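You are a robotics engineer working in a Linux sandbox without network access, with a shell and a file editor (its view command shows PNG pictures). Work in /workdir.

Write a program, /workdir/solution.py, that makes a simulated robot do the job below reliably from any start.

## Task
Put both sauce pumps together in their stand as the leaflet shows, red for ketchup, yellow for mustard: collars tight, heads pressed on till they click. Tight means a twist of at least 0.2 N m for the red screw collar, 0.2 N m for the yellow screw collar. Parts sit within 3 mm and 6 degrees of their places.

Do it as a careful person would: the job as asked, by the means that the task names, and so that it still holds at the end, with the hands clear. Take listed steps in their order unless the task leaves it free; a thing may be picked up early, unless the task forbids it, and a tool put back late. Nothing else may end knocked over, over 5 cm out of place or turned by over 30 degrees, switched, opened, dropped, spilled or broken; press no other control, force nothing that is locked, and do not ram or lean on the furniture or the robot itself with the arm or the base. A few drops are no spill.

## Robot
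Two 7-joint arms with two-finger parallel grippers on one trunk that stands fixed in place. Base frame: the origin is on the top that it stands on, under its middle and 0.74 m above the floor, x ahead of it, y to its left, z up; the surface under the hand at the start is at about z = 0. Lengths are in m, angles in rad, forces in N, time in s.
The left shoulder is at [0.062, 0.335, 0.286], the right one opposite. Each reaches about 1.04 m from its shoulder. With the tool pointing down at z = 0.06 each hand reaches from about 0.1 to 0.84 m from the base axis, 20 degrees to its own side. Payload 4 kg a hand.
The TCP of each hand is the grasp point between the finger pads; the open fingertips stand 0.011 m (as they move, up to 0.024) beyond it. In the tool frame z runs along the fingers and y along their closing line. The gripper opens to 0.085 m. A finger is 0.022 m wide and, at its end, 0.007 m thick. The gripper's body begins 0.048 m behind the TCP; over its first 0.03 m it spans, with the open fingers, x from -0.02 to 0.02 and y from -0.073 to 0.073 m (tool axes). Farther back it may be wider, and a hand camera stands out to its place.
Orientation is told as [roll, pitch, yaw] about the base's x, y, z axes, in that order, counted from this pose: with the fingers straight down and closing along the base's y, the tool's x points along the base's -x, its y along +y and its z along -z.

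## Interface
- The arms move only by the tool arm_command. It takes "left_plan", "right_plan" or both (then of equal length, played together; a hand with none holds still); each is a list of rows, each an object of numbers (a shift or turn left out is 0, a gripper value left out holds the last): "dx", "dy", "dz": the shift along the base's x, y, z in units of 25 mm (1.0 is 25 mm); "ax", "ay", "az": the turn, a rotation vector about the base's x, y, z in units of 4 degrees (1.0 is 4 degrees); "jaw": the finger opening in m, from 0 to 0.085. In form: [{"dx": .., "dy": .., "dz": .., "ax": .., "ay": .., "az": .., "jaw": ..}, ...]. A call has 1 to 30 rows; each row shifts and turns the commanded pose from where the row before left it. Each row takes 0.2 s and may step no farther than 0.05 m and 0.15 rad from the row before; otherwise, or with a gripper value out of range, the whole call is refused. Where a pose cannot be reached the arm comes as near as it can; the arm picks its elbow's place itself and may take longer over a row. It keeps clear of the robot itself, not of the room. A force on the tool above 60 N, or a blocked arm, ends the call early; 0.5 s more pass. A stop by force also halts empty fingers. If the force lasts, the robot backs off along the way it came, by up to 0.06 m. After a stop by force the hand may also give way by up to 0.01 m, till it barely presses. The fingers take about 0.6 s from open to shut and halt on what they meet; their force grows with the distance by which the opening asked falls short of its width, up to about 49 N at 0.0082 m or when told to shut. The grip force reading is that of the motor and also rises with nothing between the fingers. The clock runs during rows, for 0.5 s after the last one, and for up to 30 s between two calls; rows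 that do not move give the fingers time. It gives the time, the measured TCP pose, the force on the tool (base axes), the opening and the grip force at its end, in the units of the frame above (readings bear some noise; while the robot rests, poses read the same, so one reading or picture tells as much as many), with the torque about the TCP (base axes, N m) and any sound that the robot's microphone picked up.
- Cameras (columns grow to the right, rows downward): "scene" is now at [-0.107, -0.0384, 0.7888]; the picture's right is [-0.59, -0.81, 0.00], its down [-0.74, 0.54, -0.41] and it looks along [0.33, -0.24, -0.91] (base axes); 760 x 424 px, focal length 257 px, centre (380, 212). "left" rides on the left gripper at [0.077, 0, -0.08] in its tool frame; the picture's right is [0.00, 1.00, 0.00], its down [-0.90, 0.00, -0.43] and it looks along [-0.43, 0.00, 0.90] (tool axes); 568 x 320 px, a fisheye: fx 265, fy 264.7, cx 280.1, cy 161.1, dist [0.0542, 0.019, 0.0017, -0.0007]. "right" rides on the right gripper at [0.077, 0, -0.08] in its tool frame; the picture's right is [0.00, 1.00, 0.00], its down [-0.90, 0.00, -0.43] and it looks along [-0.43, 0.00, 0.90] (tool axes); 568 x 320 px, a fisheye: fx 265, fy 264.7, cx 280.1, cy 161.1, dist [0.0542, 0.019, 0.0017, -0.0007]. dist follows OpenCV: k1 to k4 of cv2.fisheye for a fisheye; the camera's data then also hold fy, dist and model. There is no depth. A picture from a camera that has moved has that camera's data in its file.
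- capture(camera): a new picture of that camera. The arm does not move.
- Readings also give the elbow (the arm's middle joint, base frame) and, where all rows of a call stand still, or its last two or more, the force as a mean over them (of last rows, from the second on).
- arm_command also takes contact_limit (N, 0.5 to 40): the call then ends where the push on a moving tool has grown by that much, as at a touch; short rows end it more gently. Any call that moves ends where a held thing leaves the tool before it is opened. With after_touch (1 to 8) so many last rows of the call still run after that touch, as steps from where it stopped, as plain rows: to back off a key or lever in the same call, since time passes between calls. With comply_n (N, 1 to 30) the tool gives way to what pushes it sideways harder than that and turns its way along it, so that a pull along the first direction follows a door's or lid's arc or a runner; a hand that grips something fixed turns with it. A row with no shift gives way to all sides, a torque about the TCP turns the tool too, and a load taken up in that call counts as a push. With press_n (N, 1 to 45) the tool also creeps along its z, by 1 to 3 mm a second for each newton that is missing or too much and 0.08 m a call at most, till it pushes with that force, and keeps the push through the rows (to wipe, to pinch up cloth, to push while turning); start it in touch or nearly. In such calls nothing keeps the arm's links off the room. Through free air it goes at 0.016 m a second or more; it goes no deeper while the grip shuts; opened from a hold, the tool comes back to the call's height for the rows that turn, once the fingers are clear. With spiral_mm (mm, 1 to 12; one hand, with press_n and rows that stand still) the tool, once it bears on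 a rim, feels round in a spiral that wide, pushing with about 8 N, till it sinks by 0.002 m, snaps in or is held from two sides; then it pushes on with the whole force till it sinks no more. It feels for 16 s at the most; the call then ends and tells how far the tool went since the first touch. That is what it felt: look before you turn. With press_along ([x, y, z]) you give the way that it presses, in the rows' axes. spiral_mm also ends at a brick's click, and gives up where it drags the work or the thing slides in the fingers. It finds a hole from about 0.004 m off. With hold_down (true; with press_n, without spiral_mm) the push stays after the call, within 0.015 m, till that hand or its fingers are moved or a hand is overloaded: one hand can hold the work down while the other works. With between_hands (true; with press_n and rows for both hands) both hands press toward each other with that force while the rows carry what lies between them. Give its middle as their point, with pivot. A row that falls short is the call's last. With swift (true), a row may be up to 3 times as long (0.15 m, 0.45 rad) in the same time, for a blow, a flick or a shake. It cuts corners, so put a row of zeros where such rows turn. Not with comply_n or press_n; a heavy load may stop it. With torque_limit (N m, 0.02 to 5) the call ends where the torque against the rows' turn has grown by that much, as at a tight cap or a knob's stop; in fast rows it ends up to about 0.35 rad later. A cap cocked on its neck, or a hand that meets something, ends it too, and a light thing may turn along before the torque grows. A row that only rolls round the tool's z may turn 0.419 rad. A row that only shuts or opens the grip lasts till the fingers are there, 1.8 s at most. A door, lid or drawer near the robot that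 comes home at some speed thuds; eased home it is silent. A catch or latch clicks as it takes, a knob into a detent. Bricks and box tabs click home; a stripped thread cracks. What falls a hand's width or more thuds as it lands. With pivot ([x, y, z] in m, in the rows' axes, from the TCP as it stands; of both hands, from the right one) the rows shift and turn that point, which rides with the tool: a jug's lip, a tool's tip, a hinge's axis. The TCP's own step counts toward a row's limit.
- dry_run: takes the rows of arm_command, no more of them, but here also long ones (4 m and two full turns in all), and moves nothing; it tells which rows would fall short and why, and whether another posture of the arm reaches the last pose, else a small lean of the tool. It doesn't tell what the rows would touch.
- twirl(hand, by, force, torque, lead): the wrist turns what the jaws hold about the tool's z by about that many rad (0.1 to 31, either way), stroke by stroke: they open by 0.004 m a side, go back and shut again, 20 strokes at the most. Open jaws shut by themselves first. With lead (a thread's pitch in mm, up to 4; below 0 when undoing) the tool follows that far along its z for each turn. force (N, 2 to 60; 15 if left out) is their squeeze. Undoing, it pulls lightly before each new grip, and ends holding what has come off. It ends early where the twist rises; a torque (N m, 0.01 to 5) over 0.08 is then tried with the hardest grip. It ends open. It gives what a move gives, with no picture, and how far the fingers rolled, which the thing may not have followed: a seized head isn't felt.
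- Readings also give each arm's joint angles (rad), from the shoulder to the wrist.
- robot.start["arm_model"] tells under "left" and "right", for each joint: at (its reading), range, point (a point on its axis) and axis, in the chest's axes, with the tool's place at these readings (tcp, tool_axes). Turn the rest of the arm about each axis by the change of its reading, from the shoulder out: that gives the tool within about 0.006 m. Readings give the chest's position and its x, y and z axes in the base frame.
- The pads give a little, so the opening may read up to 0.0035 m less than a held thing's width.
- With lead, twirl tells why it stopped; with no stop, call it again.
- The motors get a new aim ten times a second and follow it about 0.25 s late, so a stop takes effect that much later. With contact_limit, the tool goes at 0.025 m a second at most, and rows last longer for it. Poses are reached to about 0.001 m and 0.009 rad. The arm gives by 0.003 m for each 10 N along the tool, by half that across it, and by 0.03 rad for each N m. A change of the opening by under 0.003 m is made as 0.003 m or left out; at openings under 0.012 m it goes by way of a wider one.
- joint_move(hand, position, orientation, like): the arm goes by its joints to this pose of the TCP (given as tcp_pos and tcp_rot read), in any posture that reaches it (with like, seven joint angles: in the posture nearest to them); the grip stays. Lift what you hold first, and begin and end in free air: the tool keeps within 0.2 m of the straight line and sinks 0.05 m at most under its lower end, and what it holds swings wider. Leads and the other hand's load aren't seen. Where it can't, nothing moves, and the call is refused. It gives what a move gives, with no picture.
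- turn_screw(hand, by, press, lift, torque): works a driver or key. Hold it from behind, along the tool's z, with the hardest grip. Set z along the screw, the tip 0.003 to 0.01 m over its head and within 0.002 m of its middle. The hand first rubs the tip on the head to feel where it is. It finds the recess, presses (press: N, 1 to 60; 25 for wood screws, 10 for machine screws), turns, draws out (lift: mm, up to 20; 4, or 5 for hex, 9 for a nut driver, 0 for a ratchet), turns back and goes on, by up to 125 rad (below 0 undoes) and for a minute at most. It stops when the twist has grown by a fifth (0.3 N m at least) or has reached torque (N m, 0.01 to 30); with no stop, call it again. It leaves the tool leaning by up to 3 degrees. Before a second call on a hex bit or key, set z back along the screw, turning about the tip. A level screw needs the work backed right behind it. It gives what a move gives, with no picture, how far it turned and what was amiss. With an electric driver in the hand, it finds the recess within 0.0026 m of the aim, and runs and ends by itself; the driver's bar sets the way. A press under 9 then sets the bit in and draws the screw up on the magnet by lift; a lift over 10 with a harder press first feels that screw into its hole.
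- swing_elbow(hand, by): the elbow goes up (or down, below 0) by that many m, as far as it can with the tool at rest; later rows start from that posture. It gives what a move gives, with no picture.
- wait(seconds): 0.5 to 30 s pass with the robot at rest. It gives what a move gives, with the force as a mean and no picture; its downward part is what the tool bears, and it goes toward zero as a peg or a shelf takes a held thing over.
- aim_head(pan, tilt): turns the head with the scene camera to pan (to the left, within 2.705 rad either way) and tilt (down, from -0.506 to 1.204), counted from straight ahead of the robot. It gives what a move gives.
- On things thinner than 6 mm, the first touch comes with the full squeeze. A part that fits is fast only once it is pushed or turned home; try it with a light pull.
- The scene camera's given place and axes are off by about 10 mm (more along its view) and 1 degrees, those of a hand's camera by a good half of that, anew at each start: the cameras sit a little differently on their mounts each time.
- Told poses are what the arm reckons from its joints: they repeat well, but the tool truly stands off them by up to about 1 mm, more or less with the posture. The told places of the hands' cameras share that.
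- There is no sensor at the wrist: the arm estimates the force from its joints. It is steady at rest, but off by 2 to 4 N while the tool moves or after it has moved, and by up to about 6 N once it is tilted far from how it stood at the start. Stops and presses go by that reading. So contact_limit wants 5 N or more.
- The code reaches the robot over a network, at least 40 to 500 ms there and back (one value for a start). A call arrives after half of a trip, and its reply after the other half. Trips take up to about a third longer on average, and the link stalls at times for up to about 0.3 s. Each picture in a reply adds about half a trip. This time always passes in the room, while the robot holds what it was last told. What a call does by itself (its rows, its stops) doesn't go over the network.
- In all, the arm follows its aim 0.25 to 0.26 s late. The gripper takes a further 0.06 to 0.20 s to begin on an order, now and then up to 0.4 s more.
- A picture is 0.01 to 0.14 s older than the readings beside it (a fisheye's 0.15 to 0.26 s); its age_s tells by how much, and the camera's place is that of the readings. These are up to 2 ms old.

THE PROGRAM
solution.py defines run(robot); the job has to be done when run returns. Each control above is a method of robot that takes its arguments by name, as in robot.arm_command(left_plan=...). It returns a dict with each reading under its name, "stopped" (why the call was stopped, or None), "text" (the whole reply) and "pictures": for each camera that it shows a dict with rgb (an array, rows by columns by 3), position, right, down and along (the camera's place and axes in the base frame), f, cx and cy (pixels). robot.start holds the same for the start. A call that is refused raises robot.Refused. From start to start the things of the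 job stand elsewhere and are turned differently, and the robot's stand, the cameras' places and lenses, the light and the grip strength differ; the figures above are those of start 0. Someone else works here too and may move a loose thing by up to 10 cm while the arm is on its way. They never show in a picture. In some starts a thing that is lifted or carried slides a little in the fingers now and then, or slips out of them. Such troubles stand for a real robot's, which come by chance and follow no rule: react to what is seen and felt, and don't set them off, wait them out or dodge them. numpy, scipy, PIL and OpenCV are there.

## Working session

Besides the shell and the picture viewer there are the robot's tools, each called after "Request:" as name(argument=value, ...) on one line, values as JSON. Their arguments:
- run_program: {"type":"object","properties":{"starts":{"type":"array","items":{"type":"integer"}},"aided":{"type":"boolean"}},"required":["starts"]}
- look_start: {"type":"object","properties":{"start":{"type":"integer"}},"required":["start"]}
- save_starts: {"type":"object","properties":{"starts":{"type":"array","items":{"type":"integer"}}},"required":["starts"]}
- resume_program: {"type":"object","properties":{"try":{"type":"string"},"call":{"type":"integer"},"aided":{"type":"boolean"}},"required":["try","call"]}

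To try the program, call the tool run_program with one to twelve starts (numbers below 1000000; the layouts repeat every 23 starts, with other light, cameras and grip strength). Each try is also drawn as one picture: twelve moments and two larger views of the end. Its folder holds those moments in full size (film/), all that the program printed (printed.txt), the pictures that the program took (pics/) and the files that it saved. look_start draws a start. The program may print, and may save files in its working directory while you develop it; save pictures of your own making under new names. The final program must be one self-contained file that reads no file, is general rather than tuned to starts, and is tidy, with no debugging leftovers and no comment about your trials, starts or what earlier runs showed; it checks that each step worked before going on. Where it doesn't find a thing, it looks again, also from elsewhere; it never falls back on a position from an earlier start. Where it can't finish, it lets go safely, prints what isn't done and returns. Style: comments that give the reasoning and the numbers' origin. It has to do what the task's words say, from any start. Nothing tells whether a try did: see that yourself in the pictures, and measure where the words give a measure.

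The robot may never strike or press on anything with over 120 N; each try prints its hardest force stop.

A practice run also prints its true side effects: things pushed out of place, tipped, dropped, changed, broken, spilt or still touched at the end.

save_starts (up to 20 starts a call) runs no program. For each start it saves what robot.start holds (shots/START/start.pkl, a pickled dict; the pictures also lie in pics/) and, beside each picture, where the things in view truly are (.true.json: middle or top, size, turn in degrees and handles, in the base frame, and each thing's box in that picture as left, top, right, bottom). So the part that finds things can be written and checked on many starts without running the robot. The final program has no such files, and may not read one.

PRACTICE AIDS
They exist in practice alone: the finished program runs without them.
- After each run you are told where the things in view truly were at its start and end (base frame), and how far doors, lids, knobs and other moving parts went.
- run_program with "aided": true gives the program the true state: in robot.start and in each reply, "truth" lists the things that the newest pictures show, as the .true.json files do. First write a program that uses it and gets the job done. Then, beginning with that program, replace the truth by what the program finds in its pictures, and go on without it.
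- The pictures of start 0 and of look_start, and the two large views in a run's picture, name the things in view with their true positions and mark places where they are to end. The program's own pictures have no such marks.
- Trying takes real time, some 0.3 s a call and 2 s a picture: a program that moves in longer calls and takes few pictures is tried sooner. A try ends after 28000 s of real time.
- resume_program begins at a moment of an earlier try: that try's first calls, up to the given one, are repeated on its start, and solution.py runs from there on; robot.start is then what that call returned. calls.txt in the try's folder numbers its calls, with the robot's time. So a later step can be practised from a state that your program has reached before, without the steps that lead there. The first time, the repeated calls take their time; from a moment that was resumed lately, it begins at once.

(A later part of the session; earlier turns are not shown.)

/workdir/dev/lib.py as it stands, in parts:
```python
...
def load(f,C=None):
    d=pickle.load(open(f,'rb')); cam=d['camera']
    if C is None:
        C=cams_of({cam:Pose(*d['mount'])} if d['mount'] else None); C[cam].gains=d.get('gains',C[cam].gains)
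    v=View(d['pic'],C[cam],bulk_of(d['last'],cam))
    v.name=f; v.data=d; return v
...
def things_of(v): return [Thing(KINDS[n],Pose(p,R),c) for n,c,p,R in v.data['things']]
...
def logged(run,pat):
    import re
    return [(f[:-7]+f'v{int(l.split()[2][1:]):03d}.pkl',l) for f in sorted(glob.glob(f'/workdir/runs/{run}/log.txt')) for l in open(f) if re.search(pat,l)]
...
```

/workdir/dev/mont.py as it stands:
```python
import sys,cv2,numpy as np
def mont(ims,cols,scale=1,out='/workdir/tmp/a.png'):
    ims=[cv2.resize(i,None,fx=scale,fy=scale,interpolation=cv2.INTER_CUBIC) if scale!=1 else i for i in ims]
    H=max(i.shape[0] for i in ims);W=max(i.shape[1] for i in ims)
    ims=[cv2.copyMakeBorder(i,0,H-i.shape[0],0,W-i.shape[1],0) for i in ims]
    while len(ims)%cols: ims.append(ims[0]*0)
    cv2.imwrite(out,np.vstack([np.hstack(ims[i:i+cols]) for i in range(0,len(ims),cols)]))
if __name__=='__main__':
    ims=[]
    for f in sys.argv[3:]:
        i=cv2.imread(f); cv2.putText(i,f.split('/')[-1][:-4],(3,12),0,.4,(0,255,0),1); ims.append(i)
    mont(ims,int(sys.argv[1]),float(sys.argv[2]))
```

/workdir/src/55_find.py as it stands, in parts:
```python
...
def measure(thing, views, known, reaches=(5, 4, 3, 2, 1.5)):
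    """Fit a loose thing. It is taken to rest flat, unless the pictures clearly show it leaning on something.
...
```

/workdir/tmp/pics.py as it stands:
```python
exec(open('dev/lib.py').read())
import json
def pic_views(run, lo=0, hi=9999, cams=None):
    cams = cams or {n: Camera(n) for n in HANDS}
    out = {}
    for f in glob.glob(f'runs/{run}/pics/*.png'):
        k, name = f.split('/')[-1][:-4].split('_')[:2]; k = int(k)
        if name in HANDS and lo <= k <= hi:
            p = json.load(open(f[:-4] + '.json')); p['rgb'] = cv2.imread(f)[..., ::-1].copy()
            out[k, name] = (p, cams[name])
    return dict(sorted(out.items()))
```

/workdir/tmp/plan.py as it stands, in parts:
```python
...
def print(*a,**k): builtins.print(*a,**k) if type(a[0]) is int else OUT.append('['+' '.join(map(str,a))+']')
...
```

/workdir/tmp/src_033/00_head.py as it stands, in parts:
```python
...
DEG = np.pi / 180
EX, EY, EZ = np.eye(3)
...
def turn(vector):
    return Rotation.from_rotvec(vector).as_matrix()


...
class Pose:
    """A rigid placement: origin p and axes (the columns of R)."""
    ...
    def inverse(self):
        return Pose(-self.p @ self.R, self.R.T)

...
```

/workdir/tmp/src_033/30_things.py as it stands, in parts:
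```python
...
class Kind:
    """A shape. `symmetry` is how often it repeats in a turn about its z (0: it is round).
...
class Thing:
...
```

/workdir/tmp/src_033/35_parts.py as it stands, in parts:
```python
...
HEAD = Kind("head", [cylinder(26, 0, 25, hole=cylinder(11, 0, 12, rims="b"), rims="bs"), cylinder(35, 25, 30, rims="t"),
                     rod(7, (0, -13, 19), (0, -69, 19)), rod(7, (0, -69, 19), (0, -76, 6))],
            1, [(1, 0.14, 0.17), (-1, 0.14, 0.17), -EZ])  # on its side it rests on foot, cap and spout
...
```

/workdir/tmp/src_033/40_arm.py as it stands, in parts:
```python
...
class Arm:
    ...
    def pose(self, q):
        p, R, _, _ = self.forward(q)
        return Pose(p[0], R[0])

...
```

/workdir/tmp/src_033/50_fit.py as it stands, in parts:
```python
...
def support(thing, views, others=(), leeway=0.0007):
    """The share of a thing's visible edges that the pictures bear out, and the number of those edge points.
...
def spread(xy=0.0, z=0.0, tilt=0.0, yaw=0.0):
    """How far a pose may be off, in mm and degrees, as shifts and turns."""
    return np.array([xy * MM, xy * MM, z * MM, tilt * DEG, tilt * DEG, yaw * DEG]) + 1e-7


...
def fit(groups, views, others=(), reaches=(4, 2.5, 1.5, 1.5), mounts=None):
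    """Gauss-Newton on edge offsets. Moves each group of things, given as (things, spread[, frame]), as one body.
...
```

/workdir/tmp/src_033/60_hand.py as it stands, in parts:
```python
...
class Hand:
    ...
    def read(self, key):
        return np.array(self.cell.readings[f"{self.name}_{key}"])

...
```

View /workdir/tmp/m250b.png

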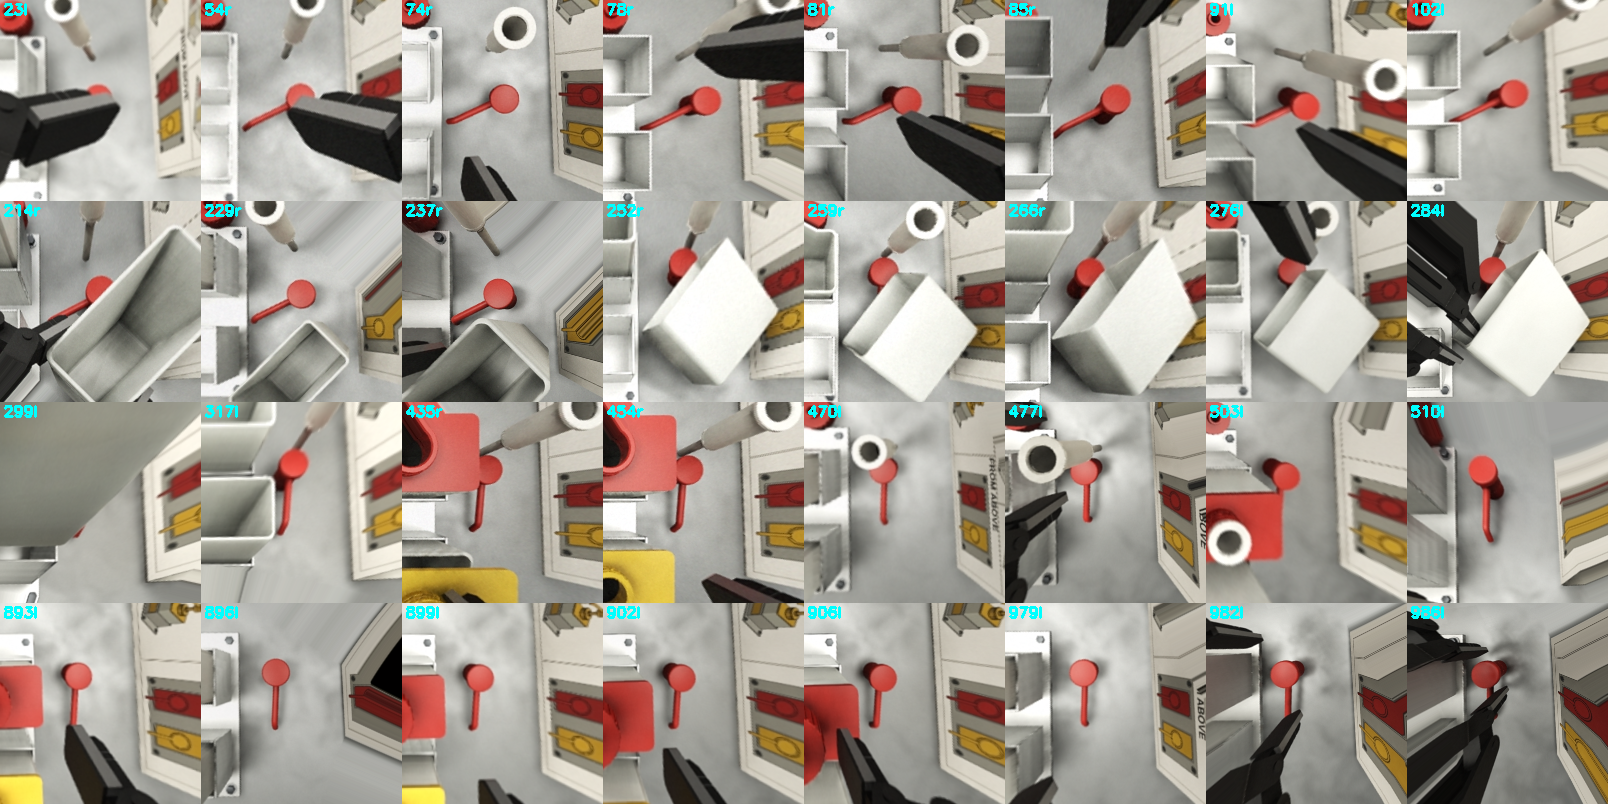

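```bash
cd /workdir; sed -n 16,70p src/65_plan.py; sed -n 102,282p src/65_plan.py; sed -n 104,146p src/40_arm.py; cat dev/rec.py; python3 -c "
import pickle; s=pickle.load(open('shots/0/start.pkl','rb')); m=s['arm_model']['left']; print(m.keys() if isinstance(m,dict) else type(m)); print([j['range'] for j in m['joints']] if 'joints' in m else m)"
```

```text
class Grip:
    """The tool's pose in a part's frame, and the width between the pads. A `proven` one holds the part already."""

    def __init__(self, tool, width, cost=0.0, proven=False):
        self.tool, self.width, self.cost, self.proven = tool, width, cost, proven


def side_grips(kind, width, band, heights, headings=(0,), spots=(0,), cost=0, pose=Pose()):
    """The ways to close the pads on a part in this pose, on the band between two heights; in mm and degrees.

    The tool leans about its closing line; `heights` are those of the pads' lowest corner, `spots` lie along y.
    """
    part = Thing(kind, pose)
    line = np.outer(np.arange(band[0] + 0.5, band[1]), EZ)
    links = gripper(width * MM)[gripper(width * MM)[:, 2] < fingertip(width * MM) - 0.055]  # they mustn't touch first
    for lean, (k, height), beyond in itertools.product(range(-90, 91, 15), enumerate(heights), (7, 4, 0, -3)):
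        middle = (-np.sign(lean) * beyond, 0, height + 11 * abs(np.sin(lean * DEG)))
        tips = Pose(middle, turn(lean * DEG * EY) @ TOOL_DOWN)
        across, _, behind = tips.local(line).T
        touch = ((np.abs(across) < 9) & (behind < -2) & (behind > -35)).sum()  # a pad is 22 by 37 mm
        if touch < min(len(line), 3) or beyond and not lean:
            continue
        price = cost + 1.5 * k + 0.12 * abs(lean) + 0.0018 * lean ** 2 + 0.05 * abs(beyond)
        price += 6 * max(1 - touch / min(len(line), 12), 0)
        tcp = Pose(tips.p * MM - fingertip(width * MM) * tips.axis, tips.R)
        for heading, spot in itertools.product(headings, spots):
            tool = Pose.flat(0, spot * MM, 0, heading * DEG) @ tcp
            opened, shut = (placed(balls, tool) for balls in (gripper((width + 6) * MM), links))
            if clearance(opened, [part], -1) > FINGER_ROOM and clearance(shut, [part], -1) > 0.004:
                yield Grip(part.pose.inverse() @ tool, width * MM, price + 0.1 * abs(spot))


@functools.cache
def grips(kind):
    """All grips on a kind of part, the best first. The widths are what the fingers read."""
    upended = Pose(kind.height * EZ, TOOL_DOWN)
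    ways = {JAR: [dict(width=58, band=(60, 100), heights=(70, 82), headings=(90,), spots=(0, -25, 25)),
                  dict(width=2.5, band=(80, 100), heights=(85,), spots=(-53.8, 53.8), cost=12),  # by an end wall
                  dict(width=58, band=(60, 100), heights=(76,), headings=(90,), pose=upended)],
            LID: [dict(width=35.6, band=(10, 25), heights=(12,), headings=range(0, 180, 15)),
                  dict(width=58, band=(15, 19), heights=(10,), headings=(90,), spots=(0, -25, 25), pose=upended)],
            BARREL: [dict(width=33.5, band=(110, 113), heights=(104, 98))],
            BALL: [dict(width=12, band=(3, 9), heights=(1, 2))],
            SPRING: [dict(width=17.6, band=(0, 40), heights=(28, 22))],
            PLUNGER: [dict(width=10.5, band=(11, 66), heights=(45, 35, 28, 13)),
                      dict(width=10.5, band=(0, 55), heights=(30, 22), pose=upended)],
            COLLAR: [dict(width=44.5, band=(0, 18), heights=(5, 9)),
                     dict(width=18.5, band=(18, 24), heights=(19.3,), cost=12),  # by its boss, in a bay
                     dict(width=44.5, band=(6, 24), heights=(12,), pose=upended)],
            HEAD: [dict(width=35.5, band=(25, 30), heights=(12, 18), headings=range(0, 360, 15)),
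                   dict(width=27.8, band=(0, 14), heights=(-10,), headings=(0, 180)),  # below its spout, when it lies
                   dict(width=27.8, band=(5, 30), heights=(18,), headings=range(0, 360, 30), pose=upended)]}
    return sorted((grip for way in ways[kind] for grip in side_grips(kind, **way)), key=lambda grip: grip.cost)



class Place:
    """Where a part goes: upright, `depth` below a point of its host, the mouth. In mm and degrees.

    A part's `skirt` passes the mouth before anything can touch. The part may be let go up to `drop` above its place,
    by a tool that leans by up to `lean`. A push fit is pressed home with `push`, in N. With `rest`, it lies down.
    """

    def __init__(self, host, mouth, depth, skirt=0, drop=0, lean=90, push=0, yaw=None, rest=Pose()):
        self.host, self.mouth, self.depth, self.skirt = host, np.multiply(mouth, MM), depth * MM, skirt * MM
        self.drop, self.lean, self.push, self.yaw, self.rest = drop * MM, lean * DEG, push, yaw, rest

    @property
    def pose(self):
        upright = Pose.flat(*self.host.pose.p, self.host.pose.yaw)
        return Pose.flat(*upright(self.mouth) - (self.depth + self.skirt) * EZ,
                         upright.yaw if self.yaw is None else self.yaw) @ self.rest

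    @property
    def aside(self):
        """How far the mouth of a leaning host lies beside the place."""
        return (self.host.pose(self.mouth) - (self.pose @ self.rest.inverse()).p) * [1, 1, 0]

    def pose_near(self, pose, kind):
        """Of the equivalent poses in this place, the one that is least turned from a given one."""
        twist = (self.pose.inverse() @ pose).yaw
        if kind.symmetry:
            twist = round(twist * kind.symmetry / (2 * np.pi)) * 2 * np.pi / kind.symmetry
        return self.pose @ Pose(R=turn(twist * EZ))


class Visit:
    """A way straight down to a tool pose and up again, to take a part or to leave it."""

    def __init__(self, part, grip, tool, opening, cost, place=None, drop=0.0):
        self.part, self.grip, self.tool, self.opening = part, grip, tool, opening
        self.cost, self.place, self.drop = cost, place, drop
        self.hand = self.top = self.posture = None
        self.blockers, self.seconds = [], 0.0
        # A finger gets into the mouth of a lying jar only along itself, from this far off.
        self.entry = -0.04 * tool.axis * (part.kind is JAR and grip.width < 0.01 and part.pose.lies)


class Planner:
    """Chooses hand and grip for one part. `loose` things may be cleared out of the way; all others stay."""

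    def __init__(self, cell, part, loose, imagined=()):
        self.cell, self.part = cell, part
        self.loose = [thing for thing in loose if thing is not part]
        self.fixed = [thing for thing in [*cell.things, *imagined] if thing is not part and thing not in loose]
        self.trunk = [MAST, *(hand.base for hand in cell.hands)]
        self.robot = {hand: [MAST, hand.other.base, hand.other.bulk(hand.other.parking())] for hand in cell.hands}

    def _crowding(self, tools, part, grip, opening):
        """For each tool pose, what it costs to have the fingers there, open and shut; infinite if they can't be."""
        p, R = np.array([tool.p for tool in tools]), np.array([tool.R for tool in tools])
        opened, shut = (carried(gripper(gap), p, R) for gap in (opening, grip.width))
        both = np.hstack([opened, shut])
        arm = carried(np.vstack([gripper(opening), WRIST]), p, R)
        fixed = np.min([clearance(both, self.fixed, 0, 0.01),
                        clearance(opened, [] if grip.proven else [part], 0, 0.01),
                        clearance(arm, self.trunk, -1, 0.012) - 0.007], 0)
        loose = clearance(both, self.loose, -1, 0.012)
        beside = clearance(both, [thing for thing in self.fixed if thing.kind in (STAND, LEAFLET)], -1, 0.008)
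        cost = 600 * (0.012 - loose.clip(0)) + 600 * (0.008 - beside) + BLOCKER_COST * (loose < 0.003)
        return np.where(fixed > FINGER_ROOM, cost + self.cell.waver(len(tools)), np.inf)

    def _usable(self, pose, grip, lean):
        tools = [turned @ grip.tool for turned in equivalents(pose, self.part.kind)]
        return [tool for tool in tools if -tool.axis[2] > np.cos(lean + 5 * DEG)
                and any(hand.arm.spans(tool) for hand in self.cell.hands)]

    def takings(self, grip):
        """The ways to take the part with a grip, as far as the gripper alone decides."""
        tools, visits = self._usable(self.part.pose, grip, 75 * DEG), []
        for margin, price in TAKING if tools else ():
            opening = min(grip.width + margin, OPEN)
            visits += [Visit(self.part, grip, tool, opening, cost + price + 20 * (1 + tool.axis[2]))
                       for tool, cost in zip(tools, self._crowding(tools, self.part, grip, opening)) if cost < np.inf]
        return visits

    def leavings(self, grip, places):
        """Likewise to leave it, from the least height at which the fingers have room."""
        visits, opening = [], grip.width + LETTING_GO
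        for place in places:
            tools, part = self._usable(place.pose, grip, place.lean), self.part.at(place.pose)
            for drop in np.arange(0, place.drop + MM / 2, MM) if tools else ():
                raised = [tool.shifted(drop * EZ) for tool in tools]
                if place.drop and self._crowding(raised[:1], part, grip, opening)[0] == np.inf:
                    continue
                visits += [Visit(part, grip, tool, opening, cost, place, drop)
                           for tool, cost in zip(raised, self._crowding(raised, part, grip, opening)) if cost < np.inf]
                break
        return visits

    def _complete(self, hand, visit, posture):
        """The visit with the arm's way up from this posture, and what stands in that way; None if there is none."""
        grip, tool = visit.grip, visit.tool
        load = self.part.at(grip.tool.inverse()).balls
        fingers = np.vstack([gripper(visit.opening), gripper(grip.width)])
        rises = np.arange(0, 0.3, 0.01)
        p, R = tool.p + visit.entry + np.outer(rises, EZ), np.tile(tool.R, (len(rises), 1, 1))
        everything = carried(np.vstack([gripper(OPEN), fingers, load]), p, R)
        free = clearance(everything, self.fixed + self.loose, -1, 0.03) > TRAVEL_ROOM + 0.002
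        free &= clearance(carried(fingers, p, R), [visit.part], 0, 0.03) > TRAVEL_ROOM
        free &= rises > (visit.place.depth - visit.drop + 0.025 if visit.place else 0)
        for floor, price in ((self.cell.floor, 0), (0.06, 15)):  # at full stretch the arm can't go straight up so far
            high = free & (clearance(everything, [], floor) > TRAVEL_ROOM + 0.002)
            n = high.argmax() + 1
            path = hand.arm.follow(posture, [Pose(p[n - 1], tool.R)]) if high.any() else None
            if path is not None:
                break
        else:
            return None
        to_robot = hand.room(path, fingers, self.robot[hand], -1).min()
        if to_robot < 0.008:
            return None
        column = carried(fingers, p[:n], R[:n])
        beside_part = clearance(column[:, :len(fingers) // 2], [] if grip.proven else [visit.part]).min()
        if min(clearance(column, self.fixed).min(), beside_part) < FINGER_ROOM:
            return None
        links = hand.arm.link_balls(path)[:, 3:]
        if clearance(links, self.fixed).min() < 0.01:
            return None
        swept = np.hstack([column, carried(load, p[:n], R[:n])])[0 if visit.place else 1:]
        if visit.place and visit.place.depth:
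            swept[rises[:n] > visit.place.depth - 0.005, len(fingers):, 3] += TIPPING
        done = copy.copy(visit)
        done.hand, done.top, done.posture = hand, Pose(p[n - 1], tool.R), path[-1]
        done.blockers = [thing for thing in self.loose if min(clearance(links, [thing], -1).min() - 0.007,
                                                              clearance(column, [thing], -1).min(),
                                                              clearance(swept, [thing], -1).min() + 0.002) < 0.003]
        done.cost = visit.cost % BLOCKER_COST + BLOCKER_COST * len(done.blockers)
        done.cost += price + 300 * max(0.04 - to_robot, 0)
        return done

    def best_visit(self, hand, visits, near, limit=np.inf):
        """The visit that is best for a hand that comes from the posture `near`."""
        visits = sorted((visit for visit in visits if visit.cost < limit and hand.arm.spans(visit.tool)),
                        key=lambda visit: visit.cost)[:36]
        found = hand.arm.postures([visit.tool for visit in visits], near, 8)
        options = [(visit.cost + seconds, seconds, visit, q)
                   for visit, postures in zip(visits, found) for seconds, q in postures]
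        best = None
        for total, seconds, visit, q in sorted(options, key=lambda option: option[0])[:25]:
            if best and total >= best.cost + best.seconds:
                break
            done = self._complete(hand, visit, q)
            if done and (not best or done.cost + seconds < best.cost + best.seconds):
                best, done.seconds = done, seconds
        return best

    def can_take(self):
        return any(self.best_visit(hand, takings, hand.joints)
                   for grip in grips(self.part.kind) for takings in [self.takings(grip)] for hand in self.cell.hands)

    def transfer(self, places, more_grips=()):
        """The best pair of visits that takes the part to one of the places; None if there is none."""
        options = [(grip.cost + min(visit.cost for visit in takings), grip, takings)
                   for grip in (*grips(self.part.kind), *more_grips)
                   if any(-grip.tool.axis[2] > np.cos(place.lean + DEG) for place in places)
                   for takings in [self.takings(grip)] if takings]
        best, best_total, limit = None, np.inf, np.inf
        for cost, grip, takings in sorted(options, key=lambda option: option[0]):
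            if cost > limit:
                break
            leavings = self.leavings(grip, places)
            if cost + min((visit.cost for visit in leavings), default=np.inf) >= limit:
                continue
            for hand in self.cell.hands:
                take = self.best_visit(hand, takings, hand.joints, limit - grip.cost)
                leave = take and self.best_visit(hand, leavings, take.posture, limit - grip.cost - take.cost)
                if leave:
                    cost = grip.cost + take.cost + leave.cost
                    total = cost + 0.5 * (take.seconds + leave.seconds + 8 * (not hand.other.parked))
                    if total < best_total:
                        best, best_total, limit = (take, leave), total, min(limit, cost + 2)
        return best

    def _slid(self, shift, angle=0.0):
            q = (q + step).clip(self.low, self.high)

    def spans(self, pose):
        """A quick test that rules out poses beyond the arm's length."""
        return np.linalg.norm(pose.p - WRIST_TO_TCP * pose.axis - self.shoulder) < UPPER_ARM_AND_FOREARM - 0.003

    def postures(self, poses, near, seeds=10):
        """For each pose its postures as (cost, joint angles), the best first."""
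        if not poses:
            return []
        p, R = np.array([pose.p for pose in poses]), np.array([pose.R for pose in poses])
        q = self.library[self.index.query(self._key(p, R), seeds)[1]]
        q[:, 0] = near
        q, error = self.solve(p.repeat(seeds, 0), R.repeat(seeds, 0), q.reshape(-1, 7), 24, near)
        _, _, joints, _ = self.forward(q)
        # The cost is about the seconds of travel, with more for a low elbow, cramped joints and a wrist that flips.
        reach = unit(joints[:, 5] - self.shoulder)
        elbow = joints[:, 3] - self.shoulder
        sideways = 1 - unit(elbow - reach * (elbow * reach).sum(1)[:, None])[:, 2]
        cramped = (0.2 - np.minimum(q - self.low, self.high - q)).clip(0).sum(1)
        cost = 2 * np.abs(q - near).max(1) + 0.5 * np.abs(q - near).sum(1) + 6 * sideways + 20 * cramped
        cost += 4 * (q[:, 5] * near[5] < 0)
        cost[error > 3e-4] = np.inf
        found = []
        for costs, angles in zip(cost.reshape(-1, seeds), q.reshape(-1, seeds, 7)):
            found.append([])
            for i in np.argsort(costs)[:np.isfinite(costs).sum()]:
                if all(np.abs(angles[i] - other).max() > 0.3 for _, other in found[-1]):
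                    found[-1].append((costs[i], angles[i]))
        return found

    def follow(self, q, poses):
        """The postures that straight rows through these poses lead to; None where they would fall short."""
        path = [q]
        for pose in poses:
            start = self.pose(path[-1])
            n = int(np.dot(start.apart(pose), (1 / 0.02, 1 / 0.1))) + 1
            for between in (start.towards(pose, (k + 1) / n) for k in range(n)):
                q, error = self.solve(between.p[None], between.R[None], path[-1][None], 3)
                if error[0] > 1e-3 or np.abs(q[0] - path[-1]).max() > 0.35:
                    return None
                path.append(q[0])


# dev only: record every picture with the readings
import pickle as _pk
_photo = Cell.photograph
def _rec(self, camera):
    cap = self.robot.capture
    box_ = {}
    class _R:
        def __getattr__(s, k): return getattr(robot0, k)
        def capture(s, **k):
            box_['r'] = cap(**k); return box_['r']
    robot0, self.robot = self.robot, _R()
    try: v = _photo(self, camera)
    finally: self.robot = robot0
    self.count = getattr(self, 'count', -1) + 1
    pic = dict(box_['r']['pictures'][camera.name]); pic['rgb'] = np.array(pic['rgb'], np.uint8)
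    v.name = f'v{self.count:03d}'
    _pk.dump(dict(pic=pic, camera=camera.name, last={k: x for k, x in self.readings.items() if k not in ('pictures', 'text')}, truth=box_['r'].get('truth'),
                  mount=(camera.mount.p, camera.mount.R), gains=camera.gains,
                  things=[(t.kind.name, t.colour, t.pose.p, t.pose.R) for t in self.things],
                  holds={h.name: (h.load.kind.name, h.load.colour, h.hold.p, h.hold.R) for h in self.hands if h.load}), open(v.name + '.pkl', 'wb'))
    return v
Cell.photograph = _rec
dict_keys(['at', 'range', 'point', 'axis', 'slides', 'tcp', 'tool_axes'])
{'at': [0.28885, 0.38991, -0.38502, 1.38562, 0.14539, 1.39277, 2.46702], 'range': [[-3.05433, 3.05433], [-2.19911, 2.19911], [-3.05433, 3.05433], [0.03491, 2.53073], [-3.05433, 3.05433], [-2.04204, 2.04204], [-3.05433, 3.05433]], 'point': [[0.06, 0.33, -0.1283], [0.0615, 0.3352, 0.0], [0.14, 0.3185, 0.1946], [0.2128, 0.2907, 0.3901], [0.3694, 0.1577, 0.3544], [0.4508, 0.0925, 0.3357], [0.4509, 0.0923, 0.1683]], 'axis': [[0.0, 0.0, -1.0], [0.2849, 0.9586, 0.0], [0.3643, -0.1083, 0.925], [0.5971, 0.7894, -0.1428], [0.7695, -0.6139, -0.176], [0.6236, 0.7818, -0.0002], [0.0008, -0.0008, -1.0]], 'slides': [False, False, False, False, False, False, False], 'tcp': [0.451, 0.0921, 0.0262], 'tool_axes': [[-1.0, -0.0013, -0.0008], [-0.0013, 1.0, -0.0008], [0.0008, -0.0008, -1.0]]}
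```

```bash
cd /workdir && cat > tmp/sp.py <<'E'
exec(open('dev/lib.py').read())
CAP, SPOUT = Kind("cap", HEAD.solids[:2]), Kind("spout", HEAD.solids[2:])
def rated(head, views, others, angle):
    others = [Thing(CAP, head.pose, head.colour), *others]
    spout = Thing(SPOUT, head.pose @ Pose(R=turn(angle * DEG * EZ)), head.colour)
    fit([([spout], spread(0.5, 0.5, 1, 5), Pose(head.pose.p, head.pose.R))], views, others, (6, 3, 1.5))
    share, n = support(spout, views, others)
    return share * n / (n + 10), n, (head.pose.inverse() @ spout.pose).yaw / DEG
mode, part = sys.argv[1], int(sys.argv[2])
rows = [x for run in ('028_*', '030_*', '032_*') for x in logged(run, f'{mode} (red|yellow) head')]
rows = rows[part::2][::int(sys.argv[3])]
for f, l in rows:
    k = int(f[-7:-4]); col = 'red' if 'red head' in l else 'yellow'
    vs = [load(f[:-7] + f'{j:03d}.pkl') for j in range(k - 3 * (mode == 'inspect'), k + 1)]
    T = things_of(vs[-1]); heads = [t for t in T if t.kind is HEAD and t.colour == col]
    if not heads: continue
    h = heads[0]; others = [t for t in T if t is not h]
    if mode == 'inspect': fit([([h], spread(1.5, 3, 3, 4), Pose(h.pose.p))], vs, others, (8, 5, 3, 2, 1.5))
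    else: h = measure(h, vs, others)[0]
    t0 = time.time(); R = [rated(h, vs, others, a) for a in range(0, 360, 10)]
    wrong = max((r for r in R if abs(r[2]) > 8), key=lambda r: r[0])
    print(f.split('/')[-2], k, col, f'tilt {h.pose.tilt/DEG:.0f} whole {support(h, vs, others)[0]:.2f} here {R[0][0]:.2f}/{R[0][1]:.0f} {R[0][2]:.1f} wrong {wrong[0]:.2f}/{wrong[1]:.0f} {wrong[2]:.0f}  {time.time()-t0:.1f}s', flush=True)
E
(OMP_NUM_THREADS=1 timeout 560 python3 tmp/sp.py review 0 1 > tmp/sp_r0.txt 2>&1 &  OMP_NUM_THREADS=1 timeout 560 python3 tmp/sp.py inspect 0 1 > tmp/sp_i0.txt 2>&1; wait); wc -l tmp/sp_*0.txt; echo REVIEW lowest here; sort -k9,9n tmp/sp_r0.txt | head -25; echo highest wrong;  sort -k12,12nr tmp/sp_r0.txt | head -8; echo INSPECT;  sort -k9,9n tmp/sp_i0.txt | head -8; echo;  sort -k12,12nr tmp/sp_i0.txt | head -8
```

```text
   80 tmp/sp_i0.txt
  110 tmp/sp_r0.txt
  190 total
REVIEW lowest here
030_start223 155 red tilt 0 whole 0.00 here 0.00/70 0.0 wrong 0.05/65 49  0.3s
032_start234 170 yellow tilt 0 whole 0.86 here 0.55/26 -0.4 wrong 0.02/17 -8  0.3s
032_start239 227 red tilt 0 whole 0.93 here 0.57/32 0.0 wrong 0.00/48 20  0.3s
030_start231 195 yellow tilt 0 whole 0.88 here 0.58/30 0.2 wrong 0.09/42 -8  0.3s
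030_start227 189 yellow tilt 0 whole 0.81 here 0.59/65 0.8 wrong 0.10/66 -9  0.4s
028_start217 183 yellow tilt 0 whole 0.91 here 0.60/26 -0.1 wrong 0.01/16 -9  0.3s
032_start237 176 yellow tilt 0 whole 0.91 here 0.61/26 -0.3 wrong 0.02/15 -10  0.3s
028_start214 150 red tilt 0 whole 0.92 here 0.62/24 -0.1 wrong 0.08/40 10  0.3s
030_start223 184 yellow tilt 0 whole 0.74 here 0.62/30 0.1 wrong 0.02/16 10  0.3s
030_start225 192 yellow tilt 0 whole 0.93 here 0.62/26 0.0 wrong 0.00/17 10  0.3s
028_start218 182 yellow tilt 0 whole 0.81 here 0.64/66 0.9 wrong 0.08/65 -9  0.3s
028_start215 168 red tilt 0 whole 0.93 here 0.66/24 0.0 wrong 0.05/38 -9  0.3s
028_start216 182 yellow tilt 0 whole 0.82 here 0.66/66 -0.9 wrong 0.11/66 9  0.3s
028_start212 161 red tilt 0 whole 0.84 here 0.67/67 0.6 wrong 0.08/66 -9  0.3s
032_start240 162 red tilt 0 whole 0.92 here 0.67/26 0.1 wrong 0.00/70 -170  0.3s
032_start244 168 red tilt 0 whole 0.84 here 0.67/66 1.2 wrong 0.05/67 8  0.3s
032_start244 177 yellow tilt 0 whole 0.84 here 0.67/66 -1.0 wrong 0.04/64 10  0.4s
030_start220 153 red tilt 0 whole 0.79 here 0.68/70 -0.2 wrong 0.05/70 11  0.3s
032_start234 159 red tilt 0 whole 0.85 here 0.68/67 0.8 wrong 0.10/66 -9  0.3s
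032_start243 178 red tilt 0 whole 0.78 here 0.68/70 -0.1 wrong 0.05/69 19  0.3s
030_start226 183 yellow tilt 0 whole 0.95 here 0.69/30 0.1 wrong 0.09/49 -8  0.3s
030_start229 169 red tilt 0 whole 0.87 here 0.69/50 0.1 wrong 0.07/46 8  0.3s
030_start229 190 yellow tilt 0 whole 0.88 here 0.69/66 1.2 wrong 0.19/62 -9  0.4s
028_start213 154 red tilt 0 whole 0.79 here 0.70/69 -0.1 wrong 0.07/68 -8  0.4s
028_start217 181 yellow tilt 0 whole 0.97 here 0.71/33 -0.1 wrong 0.00/36 -20  0.3s
highest wrong
030_start229 190 yellow tilt 0 whole 0.88 here 0.69/66 1.2 wrong 0.19/62 -9  0.4s
028_start216 182 yellow tilt 0 whole 0.82 here 0.66/66 -0.9 wrong 0.11/66 9  0.3s
030_start227 189 yellow tilt 0 whole 0.81 here 0.59/65 0.8 wrong 0.10/66 -9  0.4s
032_start234 159 red tilt 0 whole 0.85 here 0.68/67 0.8 wrong 0.10/66 -9  0.3s
028_start215 190 yellow tilt 0 whole 0.89 here 0.78/70 -0.2 wrong 0.09/70 -8  0.3s
030_start220 168 yellow tilt 0 whole 0.93 here 0.71/32 -0.1 wrong 0.09/33 -10  0.3s
030_start224 170 yellow tilt 0 whole 0.91 here 0.81/69 0.5 wrong 0.09/68 -8  0.4s
030_start226 183 yellow tilt 0 whole 0.95 here 0.69/30 0.1 wrong 0.09/49 -8  0.3s
INSPECT
028_start210 167 red tilt 2 whole 0.77 here 0.70/212 -0.8 wrong 0.08/194 -139  2.2s
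030_start228 151 red tilt 1 whole 0.72 here 0.72/194 0.3 wrong 0.09/228 93  2.2s
032_start243 205 yellow tilt 2 whole 0.81 here 0.72/199 -0.2 wrong 0.16/196 -9  2.4s
028_start211 155 red tilt 2 whole 0.71 here 0.73/191 0.2 wrong 0.09/225 -91  2.2s
030_start231 192 red tilt 1 whole 0.73 here 0.73/216 -0.2 wrong 0.09/217 11  2.2s
028_start208 199 red tilt 2 whole 0.78 here 0.74/215 -0.1 wrong 0.10/220 90  2.2s
028_start215 181 red tilt 1 whole 0.83 here 0.74/178 0.4 wrong 0.17/179 -9  2.1s
030_start220 161 red tilt 4 whole 0.79 here 0.74/218 -0.4 wrong 0.15/221 -10  2.1s

028_start209 173 yellow tilt 1 whole 0.86 here 0.85/201 -0.0 wrong 0.20/200 8  2.4s
032_start238 175 yellow tilt 2 whole 0.88 here 0.86/225 -0.0 wrong 0.20/224 8  2.3s
030_start222 178 red tilt 0 whole 0.71 here 0.76/244 -0.5 wrong 0.19/246 -8  2.2s
028_start215 181 red tilt 1 whole 0.83 here 0.74/178 0.4 wrong 0.17/179 -9  2.1s
030_start224 187 yellow tilt 2 whole 0.85 here 0.80/195 0.3 wrong 0.17/195 -8  2.3s
030_start227 186 red tilt 1 whole 0.82 here 0.75/208 0.4 wrong 0.17/224 -8  2.1s
030_start230 180 red tilt 1 whole 0.81 here 0.77/214 0.6 wrong 0.17/197 -9  2.1s
028_start216 193 yellow tilt 3 whole 0.87 here 0.83/231 0.4 wrong 0.16/228 9  2.3s
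```

```bash
cd /workdir && grep -c "'contact_limit': 25" runs/03[02]_*/log.txt | grep -v ":0"; for d in runs/030_* runs/032_*; do for c in red yellow; do n=$(grep -c "inspect $c head" $d/log.txt); [ $n -gt 2 ] && { echo "$(basename $d) $c"; grep -E "inspect $c head|over_pump $c head|pressed" $d/log.txt | sed -E 's/^[^ ]+ [^ ]+ [^ ]+ +//; s/inspect (red|yellow) head//; s/over_pump.*/ ->/; s/pressed.*/ P/' | tr -d '\n'; echo; }; done; done; sed -n 76,86p src/65_plan.py
```

```text
030_start220 yellow
 [0.8 0.7 1.3][2.6 -2.7 1.0]  P [0.3 1.2 -0.2][2.3 -3.7 0.8]  -> [-1.7 -1.3 -0.0][1.3 -1.4 0.8]  -> [-0.9 -0.4 -0.0][1.4 -1.2 0.3] 
030_start222 red
 [0.3 -2.3 3.5][-0.4 -0.0 -1.4]  P [1.1 -0.9 -0.7][-2.5 -0.2 -1.8]  -> [-1.4 1.1 -0.7][-2.2 -0.1 -0.1]  -> [-0.8 0.7 -0.7][-1.9 -0.1 0.1] 
030_start223 red
 [0.6 1.0 1.4][-2.5 0.3 1.6]  -> [-0.2 2.0 1.4][-1.8 0.0 -0.2]  -> [0.2 1.6 1.4][-1.8 0.6 -0.1] 
030_start224 yellow
 [0.2 -1.0 3.9][-0.6 -0.5 -0.1]  P [0.7 -1.0 -1.2][-1.8 -0.7 -0.3]  -> [-0.3 0.9 -1.2][-1.7 -0.2 0.0] 
030_start226 red
 [1.2 -0.9 -0.3][1.2 -2.9 1.3]  -> [-1.3 -1.1 -0.2][1.1 -1.7 -0.6]  -> [-1.6 -0.6 -0.3][1.0 -1.3 -0.7]  -> [-1.4 -0.5 -0.3][1.0 -1.2 -0.5] 
030_start226 yellow
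 [-0.8 1.2 -0.0][-2.3 -0.7 1.9]  -> [-0.9 1.5 -0.2][-1.9 -0.3 -0.0]  -> [0.9 1.0 -0.2][-1.7 -0.0 -0.2] 
030_start227 red
 [-0.7 1.4 4.2][-0.6 1.1 -0.1]  P [-0.3 1.6 -0.5][-0.1 2.9 -0.2]  -> [1.4 0.5 -0.6][-0.1 1.1 -0.2] 
030_start228 yellow
 P [-0.4 -0.6 3.9][-1.2 -0.5 0.5]  P [-0.3 -0.1 -0.4][-2.6 -0.8 0.4]  -> [-0.7 0.9 -0.4][-1.0 -0.9 -0.6] 
030_start229 red
 [0.2 -2.0 4.3][-0.6 0.3 -1.3]  P [0.9 -1.0 -0.3][-1.2 -1.1 -2.2]  -> [-1.4 0.6 -0.2][-0.8 -0.1 0.6] 
032_start234 yellow
 [0.8 -1.4 0.4][1.6 2.2 -1.7]  -> [1.2 -0.9 0.1][1.6 1.8 0.5]  -> [1.3 -0.7 0.3][1.6 1.7 0.3] 
032_start235 yellow
 [0.8 -1.3 4.1][0.2 -0.4 0.9]  P [0.8 -0.3 0.1][-1.6 -1.1 0.8]  -> [-0.5 1.3 -0.1][-1.6 -1.1 -0.1] 
032_start237 red
 [-0.2 -1.0 3.6][-0.7 0.0 -1.9]  P [0.3 -0.5 -0.2][-1.7 -0.4 -2.4]  -> [-0.6 1.0 -0.5][-0.6 -0.5 -0.3]  P
032_start237 yellow
 P [-1.3 1.2 4.2][1.9 0.8 0.7]  P [-0.6 0.2 -0.3][3.2 1.6 -2.0]  -> [0.8 -0.6 -0.4][1.4 0.0 -0.7] 
032_start238 red
 [-1.8 0.2 4.5][0.1 1.8 1.7]  P [-0.6 -0.3 -0.7][2.5 2.6 2.7]  -> [-0.3 -1.0 -1.2][1.4 2.1 1.3] 
032_start239 yellow
 [-0.5 1.8 -0.2][0.3 2.8 -0.4]  -> [1.7 -1.0 -0.2][-0.2 2.1 -0.0]  -> [1.2 0.2 -0.1][-0.2 2.2 -0.0] 
032_start240 yellow
 [0.1 -3.1 4.1][-0.2 0.2 -1.8]  P [1.0 -1.8 -0.1][-2.6 1.1 -1.7]  -> [1.1 1.4 -0.2][-1.0 0.7 -0.5]  -> [1.0 1.3 -0.1][-1.1 0.7 -0.2] 
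032_start241 red
 [0.1 -3.6 4.1][-0.3 -1.0 0.0]  P [0.6 -2.1 -0.6][-1.3 -1.6 0.1]  -> [-1.7 0.3 -0.7][-1.2 -1.5 0.1]  -> [-1.3 0.5 -0.7][-0.3 -1.5 -0.4]  P
032_start241 yellow
 P [0.7 -2.3 4.6][-0.8 -0.7 0.1]  P [0.8 -1.2 -0.0][-2.5 -0.3 -0.1]  -> [-0.4 0.5 -0.1][-1.0 -0.1 -0.4] 
032_start243 yellow
 [0.9 2.6 3.9][1.7 -0.6 -1.8]  P [-0.5 1.9 -0.3][3.5 -2.0 -2.0]  -> [-0.9 -0.8 0.1][1.9 -1.5 0.4] 
032_start244 yellow
 [0.3 -2.2 3.8][-2.4 -1.2 -0.4]  P [-0.0 -1.1 0.2][-4.2 -2.0 -0.6]  -> [-1.0 0.9 0.0][-1.3 -1.6 -0.1]  -> [-1.2 0.9 -0.1][-1.3 -1.5 0.6] 


def equivalents(pose, kind):
    """The poses in which a thing of this kind looks the same. A round one that lies has its y level in the first."""
    n, first = (kind.symmetry, 0) if kind.symmetry else (18, np.arctan2(pose.R[2, 1], pose.R[2, 0]))
    poses = [pose @ Pose(R=turn((first + 2 * np.pi * k / n) * EZ)) for k in range(n)]
    if kind is SPRING and pose.tilt > 45 * DEG:  # its ends are alike
        poses += [pose @ Pose(kind.height * EZ, TOOL_DOWN) for pose in poses]
    return poses
```

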